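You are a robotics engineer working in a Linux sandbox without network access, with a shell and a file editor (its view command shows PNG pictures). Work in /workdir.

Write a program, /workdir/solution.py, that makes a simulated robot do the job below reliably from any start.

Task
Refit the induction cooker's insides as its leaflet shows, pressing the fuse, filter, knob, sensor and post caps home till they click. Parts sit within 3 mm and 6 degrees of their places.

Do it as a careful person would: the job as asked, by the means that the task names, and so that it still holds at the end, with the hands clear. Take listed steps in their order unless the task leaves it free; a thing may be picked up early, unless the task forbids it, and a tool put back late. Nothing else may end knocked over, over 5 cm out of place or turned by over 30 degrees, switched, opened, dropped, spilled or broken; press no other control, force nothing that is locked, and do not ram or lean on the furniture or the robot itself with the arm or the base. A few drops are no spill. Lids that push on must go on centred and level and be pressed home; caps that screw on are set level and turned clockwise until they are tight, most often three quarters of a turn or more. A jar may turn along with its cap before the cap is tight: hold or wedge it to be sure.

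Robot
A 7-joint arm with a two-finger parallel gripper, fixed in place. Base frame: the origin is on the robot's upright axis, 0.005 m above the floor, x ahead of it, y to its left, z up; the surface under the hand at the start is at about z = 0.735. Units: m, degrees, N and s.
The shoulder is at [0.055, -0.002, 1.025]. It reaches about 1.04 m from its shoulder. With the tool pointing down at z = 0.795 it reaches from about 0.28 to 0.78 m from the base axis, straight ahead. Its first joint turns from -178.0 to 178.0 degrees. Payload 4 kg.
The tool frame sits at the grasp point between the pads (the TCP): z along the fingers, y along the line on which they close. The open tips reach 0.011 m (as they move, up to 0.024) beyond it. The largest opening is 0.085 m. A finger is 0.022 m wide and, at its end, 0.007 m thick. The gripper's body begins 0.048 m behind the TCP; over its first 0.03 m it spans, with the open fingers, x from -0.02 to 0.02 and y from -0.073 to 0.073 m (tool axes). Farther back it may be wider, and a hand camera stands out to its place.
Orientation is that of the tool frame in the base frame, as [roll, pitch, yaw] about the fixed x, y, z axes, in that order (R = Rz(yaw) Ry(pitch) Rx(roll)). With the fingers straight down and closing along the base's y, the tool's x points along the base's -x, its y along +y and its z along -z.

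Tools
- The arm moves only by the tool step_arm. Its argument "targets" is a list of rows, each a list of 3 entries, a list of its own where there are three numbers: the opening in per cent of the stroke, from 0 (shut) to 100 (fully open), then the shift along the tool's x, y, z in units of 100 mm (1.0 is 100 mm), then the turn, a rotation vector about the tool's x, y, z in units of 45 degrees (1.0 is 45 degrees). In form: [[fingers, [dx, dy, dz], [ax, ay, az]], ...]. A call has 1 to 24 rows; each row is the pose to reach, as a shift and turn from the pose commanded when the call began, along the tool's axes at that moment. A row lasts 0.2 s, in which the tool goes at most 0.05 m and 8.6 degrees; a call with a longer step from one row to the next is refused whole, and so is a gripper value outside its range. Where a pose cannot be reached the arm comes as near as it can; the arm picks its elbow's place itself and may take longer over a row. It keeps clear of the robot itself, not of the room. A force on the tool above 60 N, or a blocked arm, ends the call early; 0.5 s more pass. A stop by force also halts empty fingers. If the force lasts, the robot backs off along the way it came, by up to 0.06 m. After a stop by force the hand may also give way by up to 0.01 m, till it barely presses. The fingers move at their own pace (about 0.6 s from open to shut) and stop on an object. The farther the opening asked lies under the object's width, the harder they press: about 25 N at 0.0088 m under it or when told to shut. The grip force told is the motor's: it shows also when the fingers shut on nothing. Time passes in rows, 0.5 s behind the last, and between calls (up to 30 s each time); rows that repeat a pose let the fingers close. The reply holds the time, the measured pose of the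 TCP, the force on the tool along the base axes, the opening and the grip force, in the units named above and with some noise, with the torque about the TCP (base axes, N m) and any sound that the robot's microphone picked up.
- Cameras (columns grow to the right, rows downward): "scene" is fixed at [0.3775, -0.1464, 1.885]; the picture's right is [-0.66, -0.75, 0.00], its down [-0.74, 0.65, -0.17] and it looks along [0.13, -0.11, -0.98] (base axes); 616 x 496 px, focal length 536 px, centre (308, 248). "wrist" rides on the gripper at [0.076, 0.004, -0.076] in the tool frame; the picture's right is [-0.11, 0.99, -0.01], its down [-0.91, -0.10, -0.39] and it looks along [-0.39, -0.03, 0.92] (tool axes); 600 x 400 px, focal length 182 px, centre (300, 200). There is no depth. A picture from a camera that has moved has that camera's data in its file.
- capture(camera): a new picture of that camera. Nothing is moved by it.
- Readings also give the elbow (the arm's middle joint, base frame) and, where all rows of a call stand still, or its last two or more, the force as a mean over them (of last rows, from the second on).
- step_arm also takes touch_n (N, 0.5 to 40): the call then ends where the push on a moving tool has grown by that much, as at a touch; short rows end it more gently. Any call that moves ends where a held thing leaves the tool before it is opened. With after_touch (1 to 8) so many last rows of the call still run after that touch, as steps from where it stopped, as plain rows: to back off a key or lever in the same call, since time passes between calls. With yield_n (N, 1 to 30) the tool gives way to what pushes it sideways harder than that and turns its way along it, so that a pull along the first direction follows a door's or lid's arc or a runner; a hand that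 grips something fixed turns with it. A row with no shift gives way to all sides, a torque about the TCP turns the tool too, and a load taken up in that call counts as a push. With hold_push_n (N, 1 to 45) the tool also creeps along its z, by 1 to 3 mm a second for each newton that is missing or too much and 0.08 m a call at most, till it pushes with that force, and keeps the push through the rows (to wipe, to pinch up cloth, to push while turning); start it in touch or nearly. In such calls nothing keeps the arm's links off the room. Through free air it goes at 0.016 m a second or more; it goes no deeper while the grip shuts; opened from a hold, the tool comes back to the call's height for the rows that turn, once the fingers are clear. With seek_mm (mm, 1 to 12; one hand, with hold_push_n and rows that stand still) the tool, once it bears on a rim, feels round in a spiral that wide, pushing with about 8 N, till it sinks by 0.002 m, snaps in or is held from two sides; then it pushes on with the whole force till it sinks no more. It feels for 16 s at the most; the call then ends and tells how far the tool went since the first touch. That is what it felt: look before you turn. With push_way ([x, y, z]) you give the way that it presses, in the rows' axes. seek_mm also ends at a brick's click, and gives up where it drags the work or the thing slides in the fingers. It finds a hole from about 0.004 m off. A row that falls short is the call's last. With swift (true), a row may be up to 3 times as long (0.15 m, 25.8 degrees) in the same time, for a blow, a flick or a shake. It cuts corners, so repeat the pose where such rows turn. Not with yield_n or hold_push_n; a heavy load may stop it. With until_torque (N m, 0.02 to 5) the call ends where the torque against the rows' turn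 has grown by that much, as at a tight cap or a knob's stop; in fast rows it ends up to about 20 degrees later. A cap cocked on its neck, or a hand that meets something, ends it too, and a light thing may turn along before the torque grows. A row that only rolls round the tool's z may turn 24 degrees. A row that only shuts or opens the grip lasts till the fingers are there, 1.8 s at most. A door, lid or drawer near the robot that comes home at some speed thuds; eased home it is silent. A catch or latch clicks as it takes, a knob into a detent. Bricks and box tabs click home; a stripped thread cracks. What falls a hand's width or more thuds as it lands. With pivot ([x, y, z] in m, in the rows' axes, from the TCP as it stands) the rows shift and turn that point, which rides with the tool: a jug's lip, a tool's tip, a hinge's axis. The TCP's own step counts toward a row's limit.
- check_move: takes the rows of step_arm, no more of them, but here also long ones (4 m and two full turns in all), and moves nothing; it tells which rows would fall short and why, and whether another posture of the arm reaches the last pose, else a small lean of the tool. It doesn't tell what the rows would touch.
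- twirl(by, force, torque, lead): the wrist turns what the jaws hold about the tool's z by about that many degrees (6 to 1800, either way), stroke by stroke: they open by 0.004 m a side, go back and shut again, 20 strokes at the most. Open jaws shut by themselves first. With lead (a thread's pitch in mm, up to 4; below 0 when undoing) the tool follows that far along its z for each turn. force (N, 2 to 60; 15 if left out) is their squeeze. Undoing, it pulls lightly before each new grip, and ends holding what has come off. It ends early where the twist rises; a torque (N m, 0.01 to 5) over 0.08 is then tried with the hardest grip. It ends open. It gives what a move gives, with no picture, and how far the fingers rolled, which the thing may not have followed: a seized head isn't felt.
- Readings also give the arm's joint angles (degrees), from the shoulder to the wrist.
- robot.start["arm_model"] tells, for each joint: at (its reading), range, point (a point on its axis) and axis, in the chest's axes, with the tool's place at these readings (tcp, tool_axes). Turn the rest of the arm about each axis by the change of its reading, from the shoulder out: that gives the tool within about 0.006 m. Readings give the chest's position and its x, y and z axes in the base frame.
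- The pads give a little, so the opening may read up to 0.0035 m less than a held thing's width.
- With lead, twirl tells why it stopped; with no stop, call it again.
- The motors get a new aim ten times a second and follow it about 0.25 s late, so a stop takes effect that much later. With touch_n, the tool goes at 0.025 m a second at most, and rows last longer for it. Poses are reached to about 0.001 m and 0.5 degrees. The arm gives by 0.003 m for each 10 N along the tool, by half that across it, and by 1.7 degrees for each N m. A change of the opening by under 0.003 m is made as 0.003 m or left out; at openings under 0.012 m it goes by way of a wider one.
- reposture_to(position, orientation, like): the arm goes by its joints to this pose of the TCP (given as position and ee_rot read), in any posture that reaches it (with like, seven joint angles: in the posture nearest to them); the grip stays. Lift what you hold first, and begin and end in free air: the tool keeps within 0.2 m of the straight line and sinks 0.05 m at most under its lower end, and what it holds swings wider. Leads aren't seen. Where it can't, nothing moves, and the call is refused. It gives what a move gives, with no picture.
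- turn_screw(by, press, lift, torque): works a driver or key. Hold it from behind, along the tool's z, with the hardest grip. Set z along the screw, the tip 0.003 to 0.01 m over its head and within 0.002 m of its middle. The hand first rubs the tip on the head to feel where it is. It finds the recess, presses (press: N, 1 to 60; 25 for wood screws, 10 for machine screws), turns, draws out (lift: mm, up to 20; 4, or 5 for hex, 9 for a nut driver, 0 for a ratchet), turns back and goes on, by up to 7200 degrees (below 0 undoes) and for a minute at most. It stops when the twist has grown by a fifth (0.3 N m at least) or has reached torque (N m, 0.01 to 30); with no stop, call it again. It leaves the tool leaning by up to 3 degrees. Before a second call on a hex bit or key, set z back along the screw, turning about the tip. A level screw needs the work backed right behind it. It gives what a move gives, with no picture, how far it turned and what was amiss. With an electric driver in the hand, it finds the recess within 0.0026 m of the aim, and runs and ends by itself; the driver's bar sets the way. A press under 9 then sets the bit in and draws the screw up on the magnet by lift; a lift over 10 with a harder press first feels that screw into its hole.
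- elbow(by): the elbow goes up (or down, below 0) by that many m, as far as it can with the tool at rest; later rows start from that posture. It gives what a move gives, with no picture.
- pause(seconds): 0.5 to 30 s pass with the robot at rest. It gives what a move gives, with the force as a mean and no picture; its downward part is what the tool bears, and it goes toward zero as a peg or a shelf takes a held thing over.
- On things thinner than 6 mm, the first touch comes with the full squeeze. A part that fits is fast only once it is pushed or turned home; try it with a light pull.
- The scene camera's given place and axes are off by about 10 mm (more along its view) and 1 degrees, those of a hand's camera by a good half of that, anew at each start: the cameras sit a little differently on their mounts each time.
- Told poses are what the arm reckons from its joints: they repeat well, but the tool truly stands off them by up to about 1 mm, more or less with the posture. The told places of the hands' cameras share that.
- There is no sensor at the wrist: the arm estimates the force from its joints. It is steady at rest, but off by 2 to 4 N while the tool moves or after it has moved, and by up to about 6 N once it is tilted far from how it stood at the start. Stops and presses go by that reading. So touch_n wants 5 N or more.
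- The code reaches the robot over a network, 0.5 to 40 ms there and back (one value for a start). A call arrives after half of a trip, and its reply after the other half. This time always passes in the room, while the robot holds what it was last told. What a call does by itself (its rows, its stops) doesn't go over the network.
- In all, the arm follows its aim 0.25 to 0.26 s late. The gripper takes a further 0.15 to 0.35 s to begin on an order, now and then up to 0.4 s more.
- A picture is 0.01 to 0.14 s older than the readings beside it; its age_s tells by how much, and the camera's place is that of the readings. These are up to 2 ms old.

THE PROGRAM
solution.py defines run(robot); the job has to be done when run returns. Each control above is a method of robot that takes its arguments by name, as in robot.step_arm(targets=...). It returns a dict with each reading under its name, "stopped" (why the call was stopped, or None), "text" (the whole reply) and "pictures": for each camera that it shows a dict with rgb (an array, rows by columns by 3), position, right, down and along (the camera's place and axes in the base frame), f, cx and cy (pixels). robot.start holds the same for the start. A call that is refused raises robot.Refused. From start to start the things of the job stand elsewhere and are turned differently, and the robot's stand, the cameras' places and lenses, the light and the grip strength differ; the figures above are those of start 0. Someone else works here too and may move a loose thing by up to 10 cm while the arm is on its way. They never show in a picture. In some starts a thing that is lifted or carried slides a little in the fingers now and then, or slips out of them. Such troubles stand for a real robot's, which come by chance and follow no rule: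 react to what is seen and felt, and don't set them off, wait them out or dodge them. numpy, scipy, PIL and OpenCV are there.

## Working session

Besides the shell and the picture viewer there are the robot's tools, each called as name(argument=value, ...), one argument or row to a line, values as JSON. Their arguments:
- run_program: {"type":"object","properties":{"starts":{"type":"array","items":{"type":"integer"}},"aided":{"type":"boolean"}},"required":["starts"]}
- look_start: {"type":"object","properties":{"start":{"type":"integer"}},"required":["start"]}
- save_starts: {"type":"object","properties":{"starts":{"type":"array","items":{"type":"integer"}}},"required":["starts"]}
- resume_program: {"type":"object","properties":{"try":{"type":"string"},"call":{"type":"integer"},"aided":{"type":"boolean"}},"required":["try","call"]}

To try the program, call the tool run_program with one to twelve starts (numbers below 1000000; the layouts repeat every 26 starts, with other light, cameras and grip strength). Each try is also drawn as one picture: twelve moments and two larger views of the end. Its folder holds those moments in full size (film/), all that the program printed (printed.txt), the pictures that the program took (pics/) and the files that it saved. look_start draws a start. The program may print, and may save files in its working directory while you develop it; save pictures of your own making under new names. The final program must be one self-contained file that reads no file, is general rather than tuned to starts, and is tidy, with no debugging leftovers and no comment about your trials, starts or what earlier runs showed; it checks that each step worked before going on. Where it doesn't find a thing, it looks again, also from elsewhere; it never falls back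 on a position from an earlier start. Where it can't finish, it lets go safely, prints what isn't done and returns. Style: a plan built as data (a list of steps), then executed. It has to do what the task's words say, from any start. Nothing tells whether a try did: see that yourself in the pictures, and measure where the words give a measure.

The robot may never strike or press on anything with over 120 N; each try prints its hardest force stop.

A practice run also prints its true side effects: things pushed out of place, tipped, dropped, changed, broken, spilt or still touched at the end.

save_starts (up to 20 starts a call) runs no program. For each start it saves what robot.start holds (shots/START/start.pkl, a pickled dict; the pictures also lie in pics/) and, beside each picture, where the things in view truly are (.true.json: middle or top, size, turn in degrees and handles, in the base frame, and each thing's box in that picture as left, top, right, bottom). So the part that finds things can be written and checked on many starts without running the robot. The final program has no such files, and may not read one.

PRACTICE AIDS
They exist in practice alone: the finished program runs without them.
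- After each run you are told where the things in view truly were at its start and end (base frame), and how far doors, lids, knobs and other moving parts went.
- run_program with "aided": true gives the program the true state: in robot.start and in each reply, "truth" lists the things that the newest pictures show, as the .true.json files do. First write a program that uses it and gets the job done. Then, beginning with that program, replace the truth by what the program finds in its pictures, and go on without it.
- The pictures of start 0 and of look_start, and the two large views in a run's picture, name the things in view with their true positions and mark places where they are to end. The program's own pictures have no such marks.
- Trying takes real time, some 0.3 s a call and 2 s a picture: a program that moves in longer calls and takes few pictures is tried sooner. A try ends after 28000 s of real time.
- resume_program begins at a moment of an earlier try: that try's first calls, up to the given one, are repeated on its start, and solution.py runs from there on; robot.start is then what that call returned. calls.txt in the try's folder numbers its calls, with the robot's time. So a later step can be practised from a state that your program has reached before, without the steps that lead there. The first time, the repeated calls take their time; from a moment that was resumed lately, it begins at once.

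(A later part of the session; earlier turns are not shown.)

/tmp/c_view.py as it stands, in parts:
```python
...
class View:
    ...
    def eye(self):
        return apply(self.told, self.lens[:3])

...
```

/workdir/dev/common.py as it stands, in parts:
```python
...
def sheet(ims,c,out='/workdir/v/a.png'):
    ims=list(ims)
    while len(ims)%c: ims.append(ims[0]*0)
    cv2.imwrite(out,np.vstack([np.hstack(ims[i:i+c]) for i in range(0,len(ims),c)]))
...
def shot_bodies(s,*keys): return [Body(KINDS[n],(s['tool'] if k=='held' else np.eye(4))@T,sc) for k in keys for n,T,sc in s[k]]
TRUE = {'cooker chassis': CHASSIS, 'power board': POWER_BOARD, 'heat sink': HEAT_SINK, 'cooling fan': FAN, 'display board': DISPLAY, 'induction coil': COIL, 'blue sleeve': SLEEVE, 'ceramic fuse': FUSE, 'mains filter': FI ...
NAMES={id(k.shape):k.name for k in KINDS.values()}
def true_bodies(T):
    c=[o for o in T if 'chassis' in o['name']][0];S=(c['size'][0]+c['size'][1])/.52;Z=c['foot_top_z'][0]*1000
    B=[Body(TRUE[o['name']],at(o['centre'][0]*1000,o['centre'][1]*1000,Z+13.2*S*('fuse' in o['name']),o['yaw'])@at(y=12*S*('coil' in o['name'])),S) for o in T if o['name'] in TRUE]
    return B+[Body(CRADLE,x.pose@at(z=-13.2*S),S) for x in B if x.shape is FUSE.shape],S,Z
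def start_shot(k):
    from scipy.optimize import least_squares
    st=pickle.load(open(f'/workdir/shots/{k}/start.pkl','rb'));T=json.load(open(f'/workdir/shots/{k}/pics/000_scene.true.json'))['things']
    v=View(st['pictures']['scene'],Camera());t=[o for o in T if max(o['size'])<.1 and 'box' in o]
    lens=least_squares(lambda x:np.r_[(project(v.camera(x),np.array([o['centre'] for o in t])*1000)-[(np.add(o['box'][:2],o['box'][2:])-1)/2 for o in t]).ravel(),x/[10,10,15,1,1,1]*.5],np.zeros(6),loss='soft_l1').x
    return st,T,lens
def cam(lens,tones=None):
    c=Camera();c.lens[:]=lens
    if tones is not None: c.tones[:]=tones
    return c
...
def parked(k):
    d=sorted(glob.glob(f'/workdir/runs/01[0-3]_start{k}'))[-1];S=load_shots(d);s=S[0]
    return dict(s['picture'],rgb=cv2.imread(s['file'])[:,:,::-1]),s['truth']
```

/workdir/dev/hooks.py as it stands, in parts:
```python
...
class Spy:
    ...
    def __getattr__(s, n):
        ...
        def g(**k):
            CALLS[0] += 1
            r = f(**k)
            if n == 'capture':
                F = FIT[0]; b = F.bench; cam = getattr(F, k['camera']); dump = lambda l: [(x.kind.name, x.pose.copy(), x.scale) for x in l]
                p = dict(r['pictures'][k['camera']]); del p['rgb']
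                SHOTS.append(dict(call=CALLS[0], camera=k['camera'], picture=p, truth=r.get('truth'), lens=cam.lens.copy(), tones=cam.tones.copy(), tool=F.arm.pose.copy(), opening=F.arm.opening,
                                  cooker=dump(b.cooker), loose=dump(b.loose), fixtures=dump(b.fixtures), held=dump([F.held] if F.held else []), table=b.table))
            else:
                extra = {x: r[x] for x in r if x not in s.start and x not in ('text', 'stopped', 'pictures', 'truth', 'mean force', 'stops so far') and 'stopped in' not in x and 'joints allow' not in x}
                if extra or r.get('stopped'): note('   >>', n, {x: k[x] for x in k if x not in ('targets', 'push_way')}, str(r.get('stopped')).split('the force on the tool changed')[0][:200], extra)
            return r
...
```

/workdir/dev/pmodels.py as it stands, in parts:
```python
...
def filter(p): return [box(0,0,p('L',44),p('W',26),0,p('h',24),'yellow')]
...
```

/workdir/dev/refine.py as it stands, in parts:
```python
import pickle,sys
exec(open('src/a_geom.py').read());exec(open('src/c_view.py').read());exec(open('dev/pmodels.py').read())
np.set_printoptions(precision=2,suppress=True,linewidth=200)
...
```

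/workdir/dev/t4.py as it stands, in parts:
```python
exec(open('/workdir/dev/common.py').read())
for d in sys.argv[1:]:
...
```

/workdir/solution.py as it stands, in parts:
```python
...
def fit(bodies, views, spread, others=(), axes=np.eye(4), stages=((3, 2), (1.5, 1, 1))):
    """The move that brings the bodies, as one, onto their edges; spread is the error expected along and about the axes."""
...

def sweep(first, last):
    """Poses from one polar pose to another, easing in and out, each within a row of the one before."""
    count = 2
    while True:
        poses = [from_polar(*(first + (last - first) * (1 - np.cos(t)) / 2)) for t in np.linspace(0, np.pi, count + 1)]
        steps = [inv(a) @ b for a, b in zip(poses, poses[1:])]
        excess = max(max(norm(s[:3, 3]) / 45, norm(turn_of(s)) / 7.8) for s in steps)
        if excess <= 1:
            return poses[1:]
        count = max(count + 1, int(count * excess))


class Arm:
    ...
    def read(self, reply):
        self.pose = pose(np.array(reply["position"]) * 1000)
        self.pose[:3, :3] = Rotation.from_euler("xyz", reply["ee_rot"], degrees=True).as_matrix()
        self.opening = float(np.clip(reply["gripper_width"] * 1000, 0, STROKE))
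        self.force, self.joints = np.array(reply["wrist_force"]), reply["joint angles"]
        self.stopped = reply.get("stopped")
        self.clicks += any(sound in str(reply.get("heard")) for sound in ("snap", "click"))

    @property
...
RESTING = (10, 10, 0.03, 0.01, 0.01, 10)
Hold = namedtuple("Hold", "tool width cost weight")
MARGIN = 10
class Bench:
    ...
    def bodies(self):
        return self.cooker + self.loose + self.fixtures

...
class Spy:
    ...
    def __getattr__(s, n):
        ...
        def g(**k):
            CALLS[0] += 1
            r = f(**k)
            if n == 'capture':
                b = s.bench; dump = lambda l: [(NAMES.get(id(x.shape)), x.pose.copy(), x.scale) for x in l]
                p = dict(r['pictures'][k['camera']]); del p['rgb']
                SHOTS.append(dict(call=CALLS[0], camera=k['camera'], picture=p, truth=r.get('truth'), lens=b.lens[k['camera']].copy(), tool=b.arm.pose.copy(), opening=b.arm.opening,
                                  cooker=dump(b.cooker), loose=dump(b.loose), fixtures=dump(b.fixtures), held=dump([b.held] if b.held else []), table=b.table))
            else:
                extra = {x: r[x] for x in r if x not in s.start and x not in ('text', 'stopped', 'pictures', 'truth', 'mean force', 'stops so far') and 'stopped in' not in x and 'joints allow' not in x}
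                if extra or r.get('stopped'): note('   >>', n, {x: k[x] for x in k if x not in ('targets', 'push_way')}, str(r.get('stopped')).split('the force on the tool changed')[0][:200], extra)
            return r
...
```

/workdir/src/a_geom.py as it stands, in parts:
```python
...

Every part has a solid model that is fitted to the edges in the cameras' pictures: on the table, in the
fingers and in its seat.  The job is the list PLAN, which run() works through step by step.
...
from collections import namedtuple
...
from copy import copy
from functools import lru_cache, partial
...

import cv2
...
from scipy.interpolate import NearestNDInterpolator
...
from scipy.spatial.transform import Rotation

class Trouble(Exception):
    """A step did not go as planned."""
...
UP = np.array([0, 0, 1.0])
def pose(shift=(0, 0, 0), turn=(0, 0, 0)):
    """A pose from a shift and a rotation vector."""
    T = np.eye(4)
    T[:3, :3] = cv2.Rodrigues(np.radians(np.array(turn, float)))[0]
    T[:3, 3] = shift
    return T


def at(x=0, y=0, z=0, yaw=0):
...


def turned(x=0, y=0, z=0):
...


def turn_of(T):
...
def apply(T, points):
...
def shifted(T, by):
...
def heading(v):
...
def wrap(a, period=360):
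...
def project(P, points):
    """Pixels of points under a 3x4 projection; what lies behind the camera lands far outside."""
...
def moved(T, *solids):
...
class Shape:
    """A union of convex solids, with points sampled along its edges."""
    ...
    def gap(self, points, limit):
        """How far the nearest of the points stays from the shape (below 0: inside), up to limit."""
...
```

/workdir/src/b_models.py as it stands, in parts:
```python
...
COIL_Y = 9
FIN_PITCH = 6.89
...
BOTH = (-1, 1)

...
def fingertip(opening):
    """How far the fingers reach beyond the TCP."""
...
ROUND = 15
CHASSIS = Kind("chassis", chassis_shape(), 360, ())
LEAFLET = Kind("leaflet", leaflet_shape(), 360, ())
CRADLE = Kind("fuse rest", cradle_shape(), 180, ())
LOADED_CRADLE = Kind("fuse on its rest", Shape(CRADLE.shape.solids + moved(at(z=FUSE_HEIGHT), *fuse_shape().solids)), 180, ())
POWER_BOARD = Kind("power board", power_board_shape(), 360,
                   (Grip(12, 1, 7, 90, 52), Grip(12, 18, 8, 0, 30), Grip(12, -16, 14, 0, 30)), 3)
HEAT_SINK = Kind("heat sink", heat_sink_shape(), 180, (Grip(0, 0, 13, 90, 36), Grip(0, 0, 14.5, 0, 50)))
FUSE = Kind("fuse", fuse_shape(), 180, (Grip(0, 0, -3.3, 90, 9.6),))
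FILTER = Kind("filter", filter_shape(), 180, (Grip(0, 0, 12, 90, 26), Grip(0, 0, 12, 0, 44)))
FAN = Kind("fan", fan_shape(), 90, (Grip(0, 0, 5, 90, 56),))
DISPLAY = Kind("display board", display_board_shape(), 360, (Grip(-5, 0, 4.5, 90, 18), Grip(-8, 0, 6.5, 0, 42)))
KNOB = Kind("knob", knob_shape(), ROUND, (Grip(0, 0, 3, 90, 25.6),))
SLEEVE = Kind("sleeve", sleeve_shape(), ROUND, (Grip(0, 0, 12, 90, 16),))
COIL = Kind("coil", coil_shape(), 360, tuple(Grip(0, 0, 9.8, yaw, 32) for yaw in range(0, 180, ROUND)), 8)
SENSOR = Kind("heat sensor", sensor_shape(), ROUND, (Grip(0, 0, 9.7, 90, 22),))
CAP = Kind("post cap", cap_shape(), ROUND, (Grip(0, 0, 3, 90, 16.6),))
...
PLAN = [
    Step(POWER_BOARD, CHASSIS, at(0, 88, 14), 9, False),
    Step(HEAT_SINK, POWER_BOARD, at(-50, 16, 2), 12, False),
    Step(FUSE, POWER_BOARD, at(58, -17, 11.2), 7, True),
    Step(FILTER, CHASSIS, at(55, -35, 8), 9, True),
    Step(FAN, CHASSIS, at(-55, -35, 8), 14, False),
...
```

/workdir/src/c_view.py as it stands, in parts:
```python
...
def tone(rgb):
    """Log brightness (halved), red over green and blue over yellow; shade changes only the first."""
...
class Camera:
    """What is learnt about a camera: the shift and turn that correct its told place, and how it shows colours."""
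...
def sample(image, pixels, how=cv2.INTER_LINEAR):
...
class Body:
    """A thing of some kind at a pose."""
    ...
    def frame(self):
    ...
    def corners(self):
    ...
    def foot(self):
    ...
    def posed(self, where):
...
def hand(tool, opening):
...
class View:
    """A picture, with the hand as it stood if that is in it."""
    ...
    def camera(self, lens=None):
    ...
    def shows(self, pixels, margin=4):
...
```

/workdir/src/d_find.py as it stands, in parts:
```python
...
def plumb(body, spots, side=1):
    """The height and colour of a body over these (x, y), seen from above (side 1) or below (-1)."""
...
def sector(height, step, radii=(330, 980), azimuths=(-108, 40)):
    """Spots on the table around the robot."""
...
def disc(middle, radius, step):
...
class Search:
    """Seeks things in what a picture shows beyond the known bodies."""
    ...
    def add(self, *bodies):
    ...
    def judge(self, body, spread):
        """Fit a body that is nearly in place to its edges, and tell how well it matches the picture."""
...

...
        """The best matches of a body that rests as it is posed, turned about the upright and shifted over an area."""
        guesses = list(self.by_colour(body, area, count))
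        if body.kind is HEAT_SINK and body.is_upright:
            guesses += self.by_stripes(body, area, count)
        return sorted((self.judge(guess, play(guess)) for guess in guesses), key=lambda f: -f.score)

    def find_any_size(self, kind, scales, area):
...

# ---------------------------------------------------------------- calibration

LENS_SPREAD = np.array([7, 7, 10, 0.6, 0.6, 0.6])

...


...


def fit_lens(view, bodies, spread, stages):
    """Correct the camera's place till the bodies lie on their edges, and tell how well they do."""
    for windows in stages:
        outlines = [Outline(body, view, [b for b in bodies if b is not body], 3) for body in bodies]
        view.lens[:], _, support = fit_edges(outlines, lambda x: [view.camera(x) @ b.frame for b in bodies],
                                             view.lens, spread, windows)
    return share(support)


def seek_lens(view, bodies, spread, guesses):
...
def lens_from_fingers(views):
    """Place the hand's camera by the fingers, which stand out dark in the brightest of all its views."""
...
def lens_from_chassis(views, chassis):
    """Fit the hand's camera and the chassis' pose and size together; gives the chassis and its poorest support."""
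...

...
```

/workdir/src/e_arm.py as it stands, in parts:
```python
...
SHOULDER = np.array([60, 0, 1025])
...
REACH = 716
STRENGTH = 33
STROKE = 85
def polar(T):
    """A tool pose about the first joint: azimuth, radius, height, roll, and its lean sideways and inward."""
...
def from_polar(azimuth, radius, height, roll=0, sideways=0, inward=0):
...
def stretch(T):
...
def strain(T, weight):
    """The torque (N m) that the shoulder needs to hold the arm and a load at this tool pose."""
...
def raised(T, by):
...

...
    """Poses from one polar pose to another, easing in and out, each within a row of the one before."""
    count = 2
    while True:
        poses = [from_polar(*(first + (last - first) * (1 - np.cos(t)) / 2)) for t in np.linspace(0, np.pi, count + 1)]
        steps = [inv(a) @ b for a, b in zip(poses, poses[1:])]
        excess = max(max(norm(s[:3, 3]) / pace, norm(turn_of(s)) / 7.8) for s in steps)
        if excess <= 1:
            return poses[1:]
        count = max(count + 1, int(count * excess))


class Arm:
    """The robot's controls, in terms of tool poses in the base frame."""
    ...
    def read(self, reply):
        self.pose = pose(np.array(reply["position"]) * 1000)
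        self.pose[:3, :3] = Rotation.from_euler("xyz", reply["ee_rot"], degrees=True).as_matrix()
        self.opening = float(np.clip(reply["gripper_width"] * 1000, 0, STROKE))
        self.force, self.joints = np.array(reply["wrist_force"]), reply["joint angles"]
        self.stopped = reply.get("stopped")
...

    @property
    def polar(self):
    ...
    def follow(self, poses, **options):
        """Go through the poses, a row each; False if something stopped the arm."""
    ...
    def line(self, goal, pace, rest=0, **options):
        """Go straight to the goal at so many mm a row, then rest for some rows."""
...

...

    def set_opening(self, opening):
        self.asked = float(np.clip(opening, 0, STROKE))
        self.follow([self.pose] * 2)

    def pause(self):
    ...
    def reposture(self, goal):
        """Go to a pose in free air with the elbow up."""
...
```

```bash
cd /workdir && ls -la src dev/hooks.py && cp src/f_job.py dev/f_job_old.txt && cat > src/f_job.py <<'E'


# ---------------------------------------------------------------- what stands on the table

Hold = namedtuple("Hold", "tool width cost")
MARGIN = 10
ON_SIDE = [turned(y=90), turned(y=-90), turned(x=90), turned(x=-90)]


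def resting(kind, scale, turn=np.eye(4)):
    """A body, turned so, with its foot on the origin."""
    body = Body(kind, turn, scale)
    return body.posed(shifted(turn, -body.foot))


def rests(kind, scale):
    """The ways in which a kind of part can lie, upright first."""
    turns = [np.eye(4)]
    if kind.weight == 1 and kind is not FUSE:
        turns += ON_SIDE[::4 if kind.period < 180 else 2] + [turned(x=180)] * (kind is not SLEEVE)
    return [resting(kind, scale, turn) for turn in turns]


def symmetries(kind):
    rolls = (0, -10, 10, -18, 18) if kind is FUSE else (0,)
    return [at(yaw=yaw) @ turned(x=roll) for roll in rolls for yaw in range(0, 360, kind.period)]


def holds(part):
    """Poses of the tool in the part's frame, the most upright first."""
    found = []
    for grip in part.kind.grips:
        width, extra = grip.width * part.scale, 12 * (grip.width != part.kind.grips[0].width)
        for lean in range(-60, 61, 6) if part.is_upright else range(-180, 180, 10):
            sine = np.sin(np.radians(lean))
            if abs(lean) <= 60:
                along, depth = np.sign(lean) * max(0, 11 - 2 / (abs(sine) + 1e-6)), 0
                rise = (11 - abs(along)) * abs(sine)
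            else:
                along, depth, rise = 0, 5, 4
            for flip in (-90, 90):
                middle = at(*np.array(grip[:3]) * part.scale + rise * UP, grip.yaw + flip)
                tool = middle @ turned(x=180) @ turned(y=lean) @ at(along, 0, depth - fingertip(width))
                found.append(Hold(tool, width, abs(lean) + extra))
    return sorted(found, key=lambda hold: hold.cost)


class Bench:
    """The things on the table as they were last seen: the cooker, the loose parts and the fixtures."""

    def __init__(self):
        self.table, self.scale, self.strength = 740, 1.0, STRENGTH
        self.cooker, self.loose, self.fixtures = [], [], []
        self.decoys, self.ground = [], []

    def others(self, *bodies):
        return [b for b in self.cooker + self.loose + self.fixtures if b not in bodies]

    def seat(self, step):
        host = next(b for b in self.cooker if b.kind is step.host)
        return host.pose @ at(*step.seat[:3, 3] * self.scale)

    def missing(self, kind):
        return sum(step.kind is kind for step in PLAN) - sum(b.kind is kind for b in self.others())

    def whole_cooker(self):
        """The cooker as one body, in its own frame."""
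        back = inv(self.cooker[0].frame)
        solids = [solid for b in self.cooker for solid in moved(back @ b.frame, *b.shape.solids)]
        return Body(CHASSIS._replace(shape=Shape(solids)), np.eye(4), self.scale)

    def move_cooker(self, move):
        for body in self.cooker:
            body.pose = move @ body.pose

    def surfaces(self, area, step):
        """The spots of an area, each lifted onto the cooker where that stands."""
        spots = area(step)
        for body in self.cooker:
            spots[:, 2] = np.maximum(spots[:, 2], plumb(body, spots[:, :2])[0])
        return spots

    def play(self, part):
        """The spread of a loose part's pose: if it touches the cooker, it may lie askew."""
        askew = any(part.gap(b, 2) < 2 for b in self.cooker) or abs(part.pose[2, :3]).max() < 0.999
        return (5, 5, 5, 10, 10, 10) if askew else part.play

    def candidates(self, search, kind, area, any_way_up, count=5):
        """What a picture shows of a kind of part in an area, the best first."""
        guises = rests(kind, self.scale)[:None if any_way_up else 1]
        if kind is FUSE:
            guises = [resting(LOADED_CRADLE, self.scale)] + guises * any_way_up
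        finds = [find for guise in guises
                 for find in search.find(guise, partial(self.surfaces, area) if any_way_up else area, count, self.play)]
        finds = [find for find in finds if all(find.body.gap(b, 0) > -4 for b in search.known)
                 and all(k is not kind or norm(find.body.middle - spot) > 12 for k, spot in self.decoys)]
        return sorted(finds, key=lambda find: -find.score - 0.08 * find.body.is_upright)

    def adopt(self, body):
        if body.foot[2] < self.table + 3:
            self.ground.append(body.foot[:2])
        if body.kind is LOADED_CRADLE:
            self.fixtures.append(Body(CRADLE, body.pose, self.scale))
            body = Body(FUSE, body.pose @ at(z=FUSE_HEIGHT * self.scale), self.scale)
        self.loose.append(body)
        return body

    def forget(self, part):
        self.loose.remove(part)
        self.fixtures = [b for b in self.fixtures if not (b.kind is CRADLE and part.kind is FUSE and b.gap(part, 2) < 2)]

    def survey(self, view, kinds, any_way_up, least):
        """Adopt the missing parts of these kinds that a picture shows well enough."""
        search = Search(view, self.others())
        for kind in kinds:
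            for find in self.candidates(search, kind, partial(sector, self.table), any_way_up, self.missing(kind) + 4):
                if self.missing(kind) and find.score > least and all(find.body.gap(b, 0) > -4 for b in self.loose):
                    note('survey', kind.name, np.array(find[1:3]), find.body.middle, find.body.pose[2, :3])
                    self.adopt(find.body)
                    search.add(find.body)

    def find_leaflet(self, search):
        area = partial(sector, self.table, radii=(550, 1200))
        for find in search.find_any_size(LEAFLET, np.arange(0.88, 1.2, 0.04), area)[:1]:
            note('leaflet', np.array(find[1:3]), find.body.middle, find.body.scale)
            self.fixtures = [b for b in self.fixtures if b.kind is not LEAFLET] + [find.body]

    def free_spot(self, part, view):
        """A bare place amid where things have stood, within easy reach, to put a part down on."""
        chassis = self.cooker[0]
        hull = Delaunay(np.vstack([*self.ground, chassis.corners[:, :2]]))
        spots = sector(self.table, 15, (380, 720))
        spots = spots[hull.find_simplex(spots[:, :2]) >= 0]
        taken = KDTree(np.vstack([apply(b.frame, b.shape.sparse)[:, :2] for b in self.others()]))
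        room = (taken.query(spots[:, :2])[0] - part.radius) * (plumb(chassis, spots[:, :2])[0] < self.table)
        pixels = project(view.camera(), spots[:, None] + disc(0, part.radius + 25, 4))
        tones = tone(sample(cv2.GaussianBlur(view.rgb, (0, 0), 1), pixels))
        clutter = np.sort(norm(tones - view.tones[0], axis=2), axis=1)[:, -5]
        reach = abs(norm((spots - SHOULDER)[:, :2], axis=1) - 560)
        costs = 2000 / np.clip(room, 1, 100) + 300 * np.clip(clutter - 0.15, 0, 0.3) + reach / 15
        note('spot', spots[costs.argmin()], room[costs.argmin()], clutter[costs.argmin()])
        return spots[costs.argmin()]

    def rate(self, hold, part, where):
        """The cost of having a hold on a part at this pose."""
        tool = where @ hold.tool
        if max(stretch(tool), stretch(raised(tool, 60))) > REACH or tool[2, 2] > -0.42 or abs(tool[2, 1]) > 0.6:
            return np.inf
        hands = [hand(tool, round(hold.width + extra)) for extra in (0, MARGIN)]
        if min(h.foot[2] for h in hands) < self.table + 0.8:
            return np.inf
        room = min(h.gap(b, 20) - 12 * (b.kind is LEAFLET) for h in hands for b in self.others(part))
        if room < 0.7:
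            return np.inf
        _, _, _, roll, _, inward = polar(tool)
        overload = max(0, strain(tool, part.kind.weight * self.scale ** 3) - self.strength)
        return (40 / min(room, 8) + 30 * overload + abs(roll) / 40 + 2 * max(0, abs(roll) - 160) + max(0, inward)
                + max(0, stretch(tool) - 680) / 3 + max(0, 380 - stretch(tool)) + 150 * abs(tool[2, 1]))

    def best_pose(self, hold, part, poses):
        return min(((self.rate(hold, part, T), T) for T in poses), key=lambda choice: choice[0])

    def choose(self, part, goals):
        """The best hold that serves both where the part lies and at one of the goals; turns the part's frame to it."""
        best, starts = (np.inf, None, part.pose), [part.pose @ T for T in symmetries(part.kind)]
        for hold in holds(part):
            if hold.cost + 10 < best[0] and hand(part.pose @ hold.tool, round(hold.width + MARGIN)).gap(part, 2) > 0.7:
                cost, start = self.best_pose(hold, part, starts)
                if cost + hold.cost + 5 < best[0]:
                    cost += hold.cost + self.best_pose(hold, part, goals)[0]
                    best = min(best, (cost, hold, start), key=lambda choice: choice[0])
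        note('hold', best[0], best[1] and best[1][1:], best[1] and polar(best[2] @ best[1].tool))
        _, hold, part.pose = best
        return hold

    def layings(self, kind, spot):
        """For each way in which a part can lie, upright first, its poses on a spot."""
        return [[at(*spot, yaw) @ body.pose @ T for yaw in range(0, 360, 20)
                 for T in ([np.eye(4)] if body.is_upright else symmetries(kind._replace(period=max(kind.period, 90))))]
                for body in rests(kind, self.scale)]


# ---------------------------------------------------------------- skills

HOME = from_polar(-45, 420, 1030)
PARKED = from_polar(-110, 330, 1080)
TOUR = [from_polar(azimuth, 560, 930, roll) for azimuth in (-90, -65, -40, -15, 10) for roll in (-90, 90)]
# Views of the chassis: the hand's roll, lean, height over the table and distance from the middle.
CHASSIS_VIEWS = ((-160, 0, 190, 70), (-150, -25, 130, -10), (-70, 0, 130, 60),
                 (0, 20, 140, 110), (70, 0, 130, 60), (150, -25, 130, -10))
SIZES = np.arange(0.87, 1.16, 0.03)
LARGEST_FIRST = (COIL, POWER_BOARD, DISPLAY, FAN, FILTER, FUSE, HEAT_SINK, KNOB, SLEEVE, CAP, SENSOR)
NUDGES = ((0, 0), (0, 0), (1.2, 0), (-1.2, 0), (0, 1), (0, -1))
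PRESSES = (24, 34, 44)
ATTEMPTS = 12
BORNE_OUT = 0.28


class Fitter:
    """Carries out the steps of the plan."""

    def __init__(self, robot):
        self.robot, self.arm, self.bench = robot, Arm(robot), Bench()
        self.scene, self.wrist = Camera(), Camera()
        self.last_overview = self.held = self.hold = self.grip_support = None
        self.upset = False

    # ---- moving

    def in_hand(self, tool=None):
        return [self.held.posed((self.arm.pose if tool is None else tool) @ self.held.pose)] if self.held else []

    def moving(self, tool):
        return [hand(tool, round(min(self.arm.opening, self.arm.asked + STROKE * bool(self.held)))), *self.in_hand(tool)]

    def aloft(self, tool):
        """The tool pose raised till the hand and its load pass over the cooker and the parts."""
        top = max([self.bench.table] + [b.corners[:, 2].max() for b in self.bench.cooker + self.bench.loose])
        return raised(tool, max(0, top + 14 - min(b.foot[2] for b in self.moving(tool))))

    def is_free(self, tool):
        return stretch(tool) < REACH + 4 and all(a.gap(b, 15) >= 15 for b in self.bench.fixtures if b.kind is LEAFLET
                                                 for a in (hand(tool, round(self.arm.asked)), *self.moving(tool)))

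    def pulled_in(self, tool):
        place = polar(tool)
        while not self.is_free(from_polar(*place)) and place[1] > 350:
            place[1] -= 5
        return from_polar(*place)

    def move(self, goal, pace, **options):
        if not self.arm.line(goal, pace, **options):
            raise Trouble(f"the arm fell short ({self.arm.stopped})")

    def rise(self):
        goal = self.aloft(self.arm.pose)
        if goal[2, 3] > self.arm.pose[2, 3] + 4:
            self.move(goal, 15)

    def travel(self, goal):
        """Go up, then round the robot to above the goal, clear of the leaflet."""
        self.rise()
        first, last = self.arm.polar, polar(self.pulled_in(self.aloft(goal)))
        for radius in (None, 600, 500, 400):
            stops = [first, *(np.r_[p[0], min(p[1], radius), p[2:]] for p in (first, last) if radius), last]
            poses = [T for a, b in zip(stops, stops[1:]) for T in sweep(a, b, 25 if self.held else 42)]
            if all(map(self.is_free, poses[2:])):
                break
        if not self.arm.follow([self.aloft(T) for T in poses]):
            raise Trouble(f"the arm was stopped on its way ({self.arm.stopped})")

    # ---- looking

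    def look(self):
        self.arm.pause()
        picture = self.robot.capture(camera="wrist")["pictures"]["wrist"]
        return View(picture, self.wrist, hand(self.arm.pose, self.arm.opening))

    def overview(self):
        self.travel(PARKED)
        self.last_overview = View(self.robot.capture(camera="scene")["pictures"]["scene"], self.scene)
        return self.last_overview

    def lookouts(self):
        """Pictures of the table: from the fixed camera, then from the hand at one place after another."""
        yield self.overview()
        for place in TOUR:
            self.travel(place)
            yield self.look()

    def calibrate(self, view):
        """Find the chassis in a picture and view it from all round; True if the views agree."""
        bench = self.bench
        learn_table(view, bench.table)
        search = Search(view)
        finds = search.find_any_size(CHASSIS, SIZES, partial(sector, bench.table))
        if not finds or finds[0].score < 0.7:
            return False
        bench.cooker = [rough := finds[0].body]
        note('rough', np.array(finds[0][1:3]), rough.middle, rough.scale)
        if not bench.fixtures:
            bench.find_leaflet(search)
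        views = []
        for roll, lean, height, back in CHASSIS_VIEWS:
            middle = at(*rough.foot + height * UP, heading(rough.middle - SHOULDER) + roll)
            self.travel(middle @ at(-back) @ turned(x=180) @ turned(y=lean))
            views.append(self.look())
        learn_table(views[0], bench.table)
        for view in views[::-1]:
            lens_from_fingers(views)
            for find in Search(view).find_any_size(CHASSIS, SIZES, partial(disc, rough.foot, 140))[:1]:
                chassis, support = lens_from_chassis(views, find.body)
                note('calibration', self.wrist.lens, chassis.pose[:3, 3], turn_of(chassis.pose), chassis.scale, support)
                if support > 0.36:
                    bench.cooker, bench.table, bench.scale = [chassis], chassis.pose[2, 3], chassis.scale
                    learn_cast(views[0], bench.others())
                    return True
        return False

    def get_ready(self):
        """Measure the cameras, the table's height and the parts' size on the chassis; then find the parts."""
        bench = self.bench
        self.arm.reposture(HOME)
        self.arm.asked = STROKE
        if not any(map(self.calibrate, chain((self.overview() for _ in range(2)), self.lookouts()))):
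            raise Trouble("the chassis was not found")
        view = self.overview()
        lens_from_known(view, bench.cooker[0])
        note('scene lens', self.scene.lens)
        bench.find_leaflet(Search(view, bench.cooker))
        learn_cast(view, bench.others())
        bench.survey(view, LARGEST_FIRST, False, 1.0)

    def locate(self, kind):
        """A loose part of this kind: a known one, or else one from new pictures."""
        bench, views = self.bench, []

        def known():
            return next((b for b in bench.loose[::-1] if b.kind is kind), None)

        if not known():
            self.arm.asked = STROKE
            for view in self.lookouts():
                views.append(view)
                bench.survey(view, [kind], True, 1.05)
                if known():
                    break
        for view in views:
            if not known():
                bench.survey(view, [kind], True, 0.75)
        if not known():
            bench.decoys.clear()
            raise Trouble(f"the {kind.name} was not found")
        return known()

    def inspect(self, part):
        """Go over a loose part and find it from close by, also if it has been moved or has fallen over."""
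        bench, kind = self.bench, part.kind
        self.arm.asked = STROKE
        azimuth = heading(part.middle - SHOULDER)
        self.travel(at(*part.foot + 70 * UP, azimuth) @ at(-45) @ turned(x=180) @ turned(y=12))
        bench.forget(part)
        search = Search(self.look(), bench.others())
        for radius, any_way_up in ((25, self.upset or not part.is_upright), (140, True)):
            area = partial(disc, np.r_[part.middle[:2], bench.table], radius)
            for find in bench.candidates(search, kind, area, any_way_up)[:1]:
                note('inspect', np.array(find[1:3]), find.body.middle - part.middle, find.body.pose[2, :3])
                if find.score > 0.8 and find.support > BORNE_OUT:
                    return bench.adopt(find.body)
        bench.decoys.append((kind, part.middle))
        raise Trouble(f"the {kind.name} is not where it was seen")

    def track_part(self, part, views):
        bench = self.bench
        part.pose = fit([part], views, bench.play(part), bench.others(part)).move @ part.pose
        support = fit([part], views[-1:], [0.01] * 6, bench.others(part), stages=((1,),)).support
        note('track', part.middle, support)
        if support < BORNE_OUT:
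            raise Trouble(f"the {part.kind.name} does not lie as it was seen")

    def track_cooker(self, view):
        """Correct the cooker's pose from a close view; False if it is not where it was."""
        bench = self.bench
        move, support = fit(bench.cooker, [view], (3, 3, 0.5, 0.02, 0.02, 1), self.in_hand() + bench.loose)
        note('cooker', apply(move, bench.cooker[0].middle) - bench.cooker[0].middle, turn_of(move)[2], support)
        if support > 0.33:
            bench.move_cooker(move)
        return support > 0.33

    def seek_cooker(self, view):
        bench = self.bench
        whole, area = bench.whole_cooker(), partial(disc, bench.cooker[0].pose[:3, 3], 160)
        for view in chain([view], self.lookouts()):
            for find in Search(view, self.in_hand() + bench.loose + bench.fixtures).find(whole, area, 3)[:1]:
                note('seek cooker', np.array(find[1:3]), find.body.pose[:3, 3] - bench.cooker[0].pose[:3, 3])
                if find.support > 0.36:
                    bench.move_cooker(find.body.pose @ inv(bench.cooker[0].pose))
                    return
        raise Trouble("the cooker was not found again")

    def track_held(self, view):
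        """Follow a slight slide of the part in the fingers; after a greater one, it has to be taken anew."""
        tool, (part,) = self.arm.pose, self.in_hand()
        move, support = fit([part], [view], (0.01, 0.01, 3, 0.01, 3, 0.01), self.bench.others(), tool)
        slide, tilt = apply(move, part.middle) - part.middle, norm(turn_of(move))
        note('held', slide @ tool[:3, 2], tilt, support, self.grip_support, self.arm.opening, true_offset(part, tool[:3, :3]))
        if support < 0.5 * self.grip_support or norm(slide) > 3 or tilt > 2 + 40 / part.radius:
            raise Trouble(f"the {part.kind.name} has slid in the fingers")
        if norm(slide) > 1.3:
            self.held.pose = inv(tool) @ shifted(part.pose, slide)

    # ---- handling

    def pick(self, part, hold):
        arm, bench = self.arm, self.bench
        arm.asked = min(STROKE, hold.width + 30)
        self.travel(part.pose @ hold.tool)
        views = [self.look()]
        self.track_part(part, views)
        arm.asked = hold.width + MARGIN
        self.move(raised(part.pose @ hold.tool, 26), 15)
        views.append(self.look())
        self.track_part(part, views)
        self.move(part.pose @ hold.tool, 4, touch_n=10)
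        self.track_part(part, [views[-1], self.look()])
        self.upset = True
        arm.set_opening(0)
        note('width', arm.opening, hold.width)
        if not -4 < arm.opening - hold.width < 2.5:
            arm.set_opening(hold.width + MARGIN)
            raise Trouble(f"the fingers did not close on the {part.kind.name}")
        bench.loose.remove(part)
        self.hold, self.held = hold, part.posed(squared_up(inv(arm.pose) @ part.pose, hold, part.kind))
        self.grip_support = fit(self.in_hand(), [self.look()], [0.3] * 6, bench.others()).support
        self.lift_off()

    def lift_off(self):
        """Lift the part; where the stretched arm is too weak for that, first draw it nearer."""
        arm, bench, ground = self.arm, self.bench, self.arm.pose[2, 3]
        arm.line(raised(arm.pose, 8), 4)
        for _ in range(12):
            if arm.pose[2, 3] > ground + 5.5:
                return
            nearer = from_polar(*arm.polar - (0, 12, 0, 0, 0, 0))
            if any(a.gap(b, 3) < 3 for a in self.moving(nearer) for b in bench.others()):
                break
            arm.line(nearer, 4)
        bench.strength = min(bench.strength, strain(arm.pose, self.held.kind.weight * bench.scale ** 3)) - 1
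        self.release()
        raise Trouble("the part could not be lifted")

    def release(self):
        """Let go of the part where it is, and draw the fingers off it."""
        (part,) = self.in_hand()
        self.arm.set_opening(self.hold.width + MARGIN)
        self.held = None
        self.bench.loose.append(part)
        self.move(raised(self.arm.pose, 28), 6)
        return part

    def lower(self, goal):
        """Go down past a pose till the hand or its load touches; gives the height left over that pose."""
        arm = self.arm
        arm.pause()
        unloaded = arm.force[2]
        arm.line(raised(goal, -4.5), 1.2, touch_n=8)
        arm.pause()
        height = arm.pose[2, 3] - goal[2, 3]
        note('lowered', (arm.pose - goal)[:3, 3], arm.force[2] - unloaded)
        if arm.force[2] - unloaded > 4:
            arm.line(raised(arm.pose, 1), 1)
        return height

    def put_aside(self, spot):
        """Put the part down on a spot of the table, as nearly upright as the hold allows."""
        arm, bench, hold = self.arm, self.bench, self.hold
        choices = (bench.best_pose(hold, self.held, poses) for poses in bench.layings(self.held.kind, spot))
        goal = next((T @ inv(self.held.pose) for cost, T in choices if cost < np.inf), None)
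        if goal is None:
            goal = shifted(arm.pose, spot - self.in_hand()[0].foot)
        self.travel(goal)
        self.move(raised(goal, 20), 12)
        self.lower(goal)
        self.held.pose = inv(arm.pose) @ goal @ self.held.pose
        self.release()

    def fetch(self, step):
        """Take up the step's part with a hold that suits its seat, if need be after setting it down anew."""
        bench = self.bench
        seats = [bench.seat(step) @ T for T in symmetries(step.kind)]
        for _ in range(4):
            part = self.inspect(self.locate(step.kind))
            if (part.is_upright or part.kind is FUSE) and (hold := bench.choose(part, seats)):
                return self.pick(part, hold)
            spot = bench.free_spot(part, self.last_overview)
            hold = next(filter(None, (bench.choose(part, poses) for poses in bench.layings(part.kind, spot))), None)
            if not hold:
                break
            self.pick(part, hold)
            self.put_aside(spot)
        raise Trouble(f"the hand cannot get at the {step.kind.name}")

    def insert(self, step):
        """Line the part up over its seat by sight and lower it by touch."""
        bench, entry = self.bench, step.entry * self.bench.scale

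        def tool(height):
            return bench.seat(step) @ at(z=height) @ turn @ inv(self.held.pose)

        for _ in range(3):
            seats = [bench.seat(step) @ T for T in symmetries(step.kind)]
            cost, seat = bench.best_pose(self.hold, self.held, seats)
            if cost == np.inf:
                raise Trouble("the hold does not suit the seat")
            turn = inv(bench.seat(step)) @ seat
            self.travel(tool(entry + 12))
            self.track_held(view := self.look())
            if self.track_cooker(view):
                break
            self.seek_cooker(view)
        self.move(tool(entry + 7), 5, touch_n=10)
        for nudge in NUDGES:
            self.track_held(view := self.look())
            if not self.track_cooker(view):
                raise Trouble("the cooker has moved")
            aside = at(yaw=heading(self.arm.pose[:, 0]))[:3, :2] @ nudge
            self.move(shifted(tool(entry + 3), aside), 3)
            height = self.lower(shifted(tool(0), aside))
            if height > 2.5 and height < entry - 1:
                self.arm.push(15)
                height = self.arm.pose[2, 3] - tool(0)[2, 3]
                self.arm.line(raised(self.arm.pose, 3), 3)
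            if self.arm.opening < 0.5 * self.hold.width:
                raise Trouble(f"the {step.kind.name} slipped out")
            if height < 2.5 + step.clicks:
                return turn
            self.move(tool(entry + 7), 4)
        raise Trouble(f"the {step.kind.name} does not go into its seat")

    def press_home(self, part, clicks):
        """Press on the part with the shut fingertips, harder and harder, till there is one click more."""
        arm = self.arm
        tip = (np.clip(-200 * arm.pose[2, 0], -11, 11), 0, fingertip(0))
        goal = shifted(arm.pose, np.r_[part.middle[:2], part.corners[:, 2].max()] - apply(arm.pose, tip))
        arm.set_opening(0)
        for extra in (0, 1.5, 3):
            self.move(raised(goal, 7), 5)
            self.lower(goal)
            for force in PRESSES:
                if arm.clicks <= clicks:
                    arm.push(force)
                    note('pressed', force, (arm.pose - goal)[:3, 3], arm.force)
            if arm.clicks <= clicks:
                arm.line(raised(arm.pose, -extra), 0.5, rest=3)
            arm.line(raised(arm.pose, 25), 5)
            if arm.clicks > clicks:
                return
        raise Trouble(f"the {part.kind.name} did not click")

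    def check_seated(self, part, seat):
        """See that a released part lies on its seat, which is given in the chassis' frame."""
        bench, view = self.bench, self.look()
        self.track_cooker(view)
        part.pose = bench.cooker[0].pose @ seat
        spread = (1, 1, 1, 1, 1, 0.01 if part.kind.period == ROUND else 1)
        move, support = fit([part], [view], spread, bench.others(part))
        off = norm(apply(move, part.corners) - part.corners, axis=1).max()
        note('seated', apply(move, part.middle) - part.middle, turn_of(move), off, support)
        if support < BORNE_OUT or off > 3.5:
            raise Trouble(f"the {part.kind.name} does not sit in its place")
        part.pose = fit([part], [view], (0.3, 0.3, 0.01, 0.01, 0.01, spread[5] / 5), bench.others(part)).move @ part.pose
        bench.loose.remove(part)
        bench.cooker.append(part)

    def empty_hand(self):
        """After a mishap: put down what the hand still holds, and go up."""
        self.arm.pause()
        if self.held and self.arm.opening < 0.5 * self.hold.width:
            self.held = None
        if self.held:
            self.put_aside(self.bench.free_spot(self.held, self.last_overview))
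        self.rise()

    def carry_out(self, step):
        self.upset = False
        for attempts_left in range(ATTEMPTS)[::-1]:
            try:
                self.empty_hand()
                self.fetch(step)
                clicks = self.arm.clicks
                turn = self.insert(step)
                self.check_seated(part := self.release(), inv(self.bench.cooker[0].pose) @ self.bench.seat(step) @ turn)
                break
            except (Trouble, self.robot.Refused) as trouble:
                note('TROUBLE', trouble)
                if not attempts_left:
                    raise
                print(f"Once more, as {trouble}.")
        if step.clicks and self.arm.clicks <= clicks:
            self.press_home(part, clicks)

    def withdraw(self):
        with suppress(Trouble, self.robot.Refused):
            self.empty_hand()
        with suppress(Trouble, self.robot.Refused):
            self.travel(PARKED)


def run(robot):
    fitter, steps = Fitter(robot), list(PLAN)
    try:
        fitter.get_ready()
        while steps:
            note('=====', steps[0].kind.name)
            fitter.carry_out(steps[0])
            steps.pop(0)
        print("All parts are fitted.")
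    except (Trouble, robot.Refused) as trouble:
        print(f"Stopped, as {trouble}. Not done: {', '.join(step.kind.name for step in steps)}.")
    fitter.withdraw()
E
python3 - <<'E'
s=open('src/d_find.py').read()
s=s.replace('''    def find(self, body, area, count=5):''','''    def find(self, body, area, count=5, play=lambda body: body.play):''').replace("self.judge(guess, guess.play)","self.judge(guess, play(guess))")
s=s.replace('''def fit_lens(''','''def learn_table(view, height):
    pixels = project(view.camera(), sector(height, 12, (520, 800), (-75, -15)))
    if view.shows(pixels).any():
        view.tones[0] = np.median(tone(sample(view.rgb, pixels[None, view.shows(pixels)])[0]), 0)


def learn_cast(view, bodies):
    """Take the camera's colour cast from the light and the dark faces of known bodies."""
    search = Search(view, bodies)
    known, light = search.background[..., 3] < 1e4, search.background[..., 0] > 2.4
    casts = [np.median(search.unexplained[faces], 0) for faces in (known & light, known & ~light) if faces.any()]
    view.tones[1:] += np.mean(casts or [0], 0) * np.array([0.5, 1, 1])


def fit_lens(''')
s+='''

def lens_from_known(view, chassis):
    """Place the fixed camera by the chassis, whose true pose is known."""
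    finds = Search(view).find_any_size(CHASSIS, chassis.scale * np.arange(0.94, 1.07, 0.03), partial(disc, chassis.foot, 90))
    guesses = [np.r_[apply(inv(view.told) @ chassis.frame @ inv(find.body.frame), view.eye), 0, 0, 0] for find in finds[:4]]
    return seek_lens(view, [chassis], 2 * LENS_SPREAD, [np.zeros(6)] + [g for g in guesses if norm(g) < 120])
'''
open('src/d_find.py','w').write(s)
s=open('src/a_geom.py').read()
s=s.replace("from copy import copy\n","from contextlib import suppress\nfrom copy import copy\n").replace("lru_cache, partial\n","lru_cache, partial\nfrom itertools import chain\n").replace("from scipy.spatial.transform","from scipy.spatial import Delaunay, KDTree\nfrom scipy.spatial.transform")
open('src/a_geom.py','w').write(s)
s=open('src/b_models.py').read()
s=s.replace("at(z=13.2)","at(z=FUSE_HEIGHT)").replace("FIN_PITCH = 6.89\n","FIN_PITCH = 6.89\nFUSE_HEIGHT = 13.2\n")
open('src/b_models.py','w').write(s)
s=open('src/e_arm.py').read()
s=s.replace("def sweep(first, last):","def sweep(first, last, pace):").replace("norm(s[:3, 3]) / 45","norm(s[:3, 3]) / pace")
s=s.replace('''        self.clicks += any(sound in str(reply.get("heard")) for sound in ("snap", "click"))
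''','''        heard = str(reply.get("heard"))
        self.clicks += heard.count("snap") + heard.count("click") - heard.count("pop")
''').replace('''    def set_opening(''','''    def push(self, force):
        self.follow([self.pose] * 8, hold_push_n=force, push_way=(-UP @ self.pose[:3, :3]).tolist())

    def set_opening(''')
open('src/e_arm.py','w').write(s)
s=open('dev/hooks.py').read()
s=s.replace("b = s.bench; dump","F = FIT[0]; b = F.bench; cam = getattr(F, k['camera']); dump").replace("lens=b.lens[k['camera']].copy()","lens=cam.lens.copy(), tones=cam.tones.copy()").replace("b.arm.","F.arm.").replace("[b.held] if b.held","[F.held] if F.held").replace("NAMES.get(id(x.shape))","x.kind.name")
s+='''
TRUE = {'cooker chassis': CHASSIS, 'power board': POWER_BOARD, 'heat sink': HEAT_SINK, 'cooling fan': FAN, 'display board': DISPLAY, 'induction coil': COIL, 'blue sleeve': SLEEVE, 'ceramic fuse': FUSE, 'mains filter': FILTER, 'red dial knob': KNOB, 'heat sensor': SENSOR, 'green post cap': CAP}
def true_offset(part, R):
    c = [o for o in SHOTS[-1]['truth'] or [] if TRUE.get(o['name']) is part.kind]
    o = min(c, key=lambda o: norm(np.array(o['centre']) * 1000 - part.middle), default=None)
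    return o and ((np.array(o['centre']) * 1000 - part.middle) @ R, o.get('tilt')) or ''
FIT = []
_init, _run = Fitter.__init__, run
def _new(self, robot): FIT.append(self); _init(self, robot)
Fitter.__init__ = _new
def run(robot):
    try: _run(Spy(robot))
    except Exception:
        note(traceback.format_exc()); print(traceback.format_exc()[-300:])
    pickle.dump(SHOTS, open('shots.pkl', 'wb'))
'''
open('dev/hooks.py','w').write(s)
s=open('dev/common.py').read()
a=s.index('def learn_table');b=s.index('def parked')
s=s[:a]+'def note(*a): pass\n'+s[b:]
open('dev/common.py','w').write(s)
E
cat > dev/t5.py <<'E'
exec(open('/workdir/dev/common.py').read())
LAST=[0]
def note(*a): LAST[0]=a
for k in map(int,sys.argv[1:]):
    st,T,lens=start_shot(k);v=View(st['pictures']['scene'],cam(lens));B,S,Z=true_bodies(T);learn_table(v,Z);t=time.time()
    b=Bench();b.table,b.scale=Z,S;b.cooker=B[:1];b.loose=[x for x in B[1:] if x.kind is not CRADLE];b.fixtures=[x for x in B if x.kind is CRADLE];b.find_leaflet(Search(v,B[:1]))
    b.ground=[x.foot[:2] for x in b.loose];line='%d:'%k
    for step in PLAN:
        p=next((x for x in b.loose if x.kind is step.kind),None)
        if p is not None:
            h=b.choose(p,[b.seat(step)@T for T in symmetries(step.kind)]);c=LAST[0][1]
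            if h is None:
                sp=b.free_spot(p,v);h=b.choose(p,b.layings(p.kind,sp)[0]);line+=' %s NONE(stage %.0f)'%(step.kind.name,LAST[0][1])
            elif c>70: line+=' %s %.0f/%.0f'%(step.kind.name,c,h.cost)+(' strain %.1f'%strain(p.pose@h.tool,p.kind.weight*S**3))*(p.kind.weight>1)
            b.loose.remove(p)
        b.cooker.append(Body(step.kind,b.seat(step),S))
    print(line,'%.0fs'%(time.time()-t),flush=True)
E
export OMP_NUM_THREADS=1; (python3 dev/t5.py $(seq 0 12) > /tmp/a.txt & python3 dev/t5.py $(seq 13 25) > /tmp/b.txt; wait; cat /tmp/a.txt /tmp/b.txt)
```

```text
-rw-r--r-- 1 agent agent 1687 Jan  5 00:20 dev/hooks.py

src:
total 76
drwxr-xr-x 2 agent agent  4096 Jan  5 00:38 .
drwxr-xr-x 9 agent agent  4096 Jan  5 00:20 ..
-rw-r--r-- 1 agent agent  6728 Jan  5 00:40 a_geom.py
-rw-r--r-- 1 agent agent  9709 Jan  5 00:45 b_models.py
-rw-r--r-- 1 agent agent 10239 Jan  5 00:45 c_view.py
-rw-r--r-- 1 agent agent 12810 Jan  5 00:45 d_find.py
-rw-r--r-- 1 agent agent  4377 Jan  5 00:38 e_arm.py
-rw-r--r-- 1 agent agent 11683 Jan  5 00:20 f_job.py
0: fuse 95/0 22s
1: 26s
2: fuse NONE(stage inf) 20s
3: fuse 133/30 28s
4: fuse 73/30 22s
5: fuse 131/30 coil 100/60 strain 33.9 27s
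6: fuse 78/24 27s
7: fuse 93/36 coil 86/60 strain 33.4 33s
8: power board NONE(stage 57) 25s
9: 21s
10: power board 77/48 strain 30.9 fuse 135/30 coil 126/42 strain 35.0 22s
11: power board NONE(stage inf) fuse 92/30 26s
12: fuse 71/36 coil 107/48 strain 34.6 22s
13: fuse 92/30 24s
14: fuse 137/24 26s
15: fuse 95/30 23s
16: fuse 83/30 30s
17: fuse 92/36 24s
18: fuse 72/30 30s
19: fuse 93/30 29s
20: fuse 78/24 24s
21: fuse 92/30 coil 75/60 strain 33.1 23s
22: fuse 86/36 coil 106/48 strain 33.9 26s
23: fuse 91/0 coil NONE(stage 58) 34s
24: power board NONE(stage 32) fuse 94/36 21s
25: fuse 108/30 26s
```

```bash
cd /workdir && export OMP_NUM_THREADS=1 && cat > dev/t6.py <<'E'
exec(open('/workdir/dev/common.py').read())
ims=[]
for k,kind in ((2,FUSE),(8,POWER_BOARD),(11,POWER_BOARD),(24,POWER_BOARD),(23,COIL)):
    st,T,lens=start_shot(k);v=View(st['pictures']['scene'],cam(lens));B,S,Z=true_bodies(T);learn_table(v,Z)
    b=Bench();b.table,b.scale=Z,S;b.cooker=B[:1];b.loose=[x for x in B[1:] if x.kind is not CRADLE];b.fixtures=[x for x in B if x.kind is CRADLE];b.find_leaflet(Search(v,B[:1]))
    for step in PLAN:
        if step.kind is kind: break
        b.cooker.append(Body(step.kind,b.seat(step),S));b.loose.remove(next(x for x in b.loose if x.kind is step.kind))
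    p=next(x for x in b.loose if x.kind is kind);print(k,kind.name,'r %.0f'%norm((p.middle-SHOULDER)[:2]),'yaw rel %.0f'%wrap(heading(p.pose[:,0])-heading(p.middle-SHOULDER)),'seat r %.0f yaw %.0f'%(norm((b.seat(step)[:3,3]-SHOULDER)[:2]),wrap(heading(b.seat(step)[:,0])-heading(b.seat(step)[:3,3]-SHOULDER))))
    def info(h,W):
        t=W@h.tool;H=[hand(t,round(h.width+e)) for e in (0,10)]
        return [stretch(t),stretch(raised(t,60)),min(x.gap(o,20) for x in H for o in b.others(p) if o.kind is LEAFLET),min(x.gap(o,8) for x in H for o in b.others(p) if o.kind is not LEAFLET),min(x.foot[2] for x in H)-Z]
    def bad(i): return max(0,i[0]-700)+max(0,8-i[2])+10*max(0,.7-i[3])+10*max(0,.8-i[4])
    R=[]
    for h in holds(p)[::1 if kind is not COIL else 3]:
        if hand(p.pose@h.tool,round(h.width+10)).gap(p,2)<=.7: continue
        i=min((info(h,p.pose@T) for T in symmetries(kind)),key=bad);j=min((info(h,b.seat(step)@T) for T in symmetries(kind)),key=bad)
        R.append((bad(i),bad(j),h.width,h.cost,*i,*j))
    print(np.array(sorted(R)[:2]+sorted(R,key=lambda r:r[0]+r[1])[:2]).round(0).astype(int))
    ims.append(cv2.resize(st['pictures']['scene']['rgb'][:,:,::-1],None,fx=.6,fy=.6,interpolation=cv2.INTER_AREA))
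sheet(ims,5)
E
python3 dev/t6.py
```

```text
2 fuse r 847 yaw rel -69 seat r 696 yaw -88
[[ 15   0   9  30 715 719  20   2   5 660 666  20   2  18]
 [ 15   0   9  30 715 719  20   2   5 660 666  20   2  18]
 [ 15   0   9  30 715 719  20   2   5 660 666  20   2  18]
 [ 15   0   9  30 715 719  20   2   5 660 666  20   2  18]]
8 power board r 787 yaw rel 93 seat r 679 yaw -91
[[  0  93  32  36 675 681  20   8  15 793 798  20   8  30]
 [  0  93  32  36 675 681  20   8  15 793 798  20   8  30]
 [  7  62  32  30 707 713  20   8  15 762 769  20   8  30]
 [  7  62  32  30 707 713  20   8  15 762 769  20   8  30]]
11 power board r 889 yaw rel 145 seat r 627 yaw -79
[[  0  36  49  54 689 684  20   8   7 736 733  20   3  20]
 [  0  50  49  60 680 673  20   8   7 750 744  20   1  20]
 [  1  22  49  48 701 699  20   8   7 722 721  20   3  20]
 [ 17   9  49  42 717 716  20   8   7 709 709  20   3  20]]
24 power board r 754 yaw rel 35 seat r 726 yaw -96
[[  0  42  53  18 686 693  20   8   7 742 750  20   4  21]
 [  0  42  53  18 686 693  20   8   7 742 750  20   4  21]
 [  0  42  53  18 686 693  20   8   7 742 750  20   4  21]
 [  0  42  53  18 686 693  20   8   7 742 750  20   4  21]]
23 coil r 760 yaw rel 91 seat r 674 yaw -93
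[[  0  44  35  12 692 700  20   8  11 744 755  20   8  60]
 [  0  49  35  12 684 692  20   8  11 749 760  20   8  60]
 [  3  30  35  12 703 710  20   8  11 730 741  20   8  60]
 [  3  30  35  12 703 710  20   8  11 730 741  20   8  60]]
```

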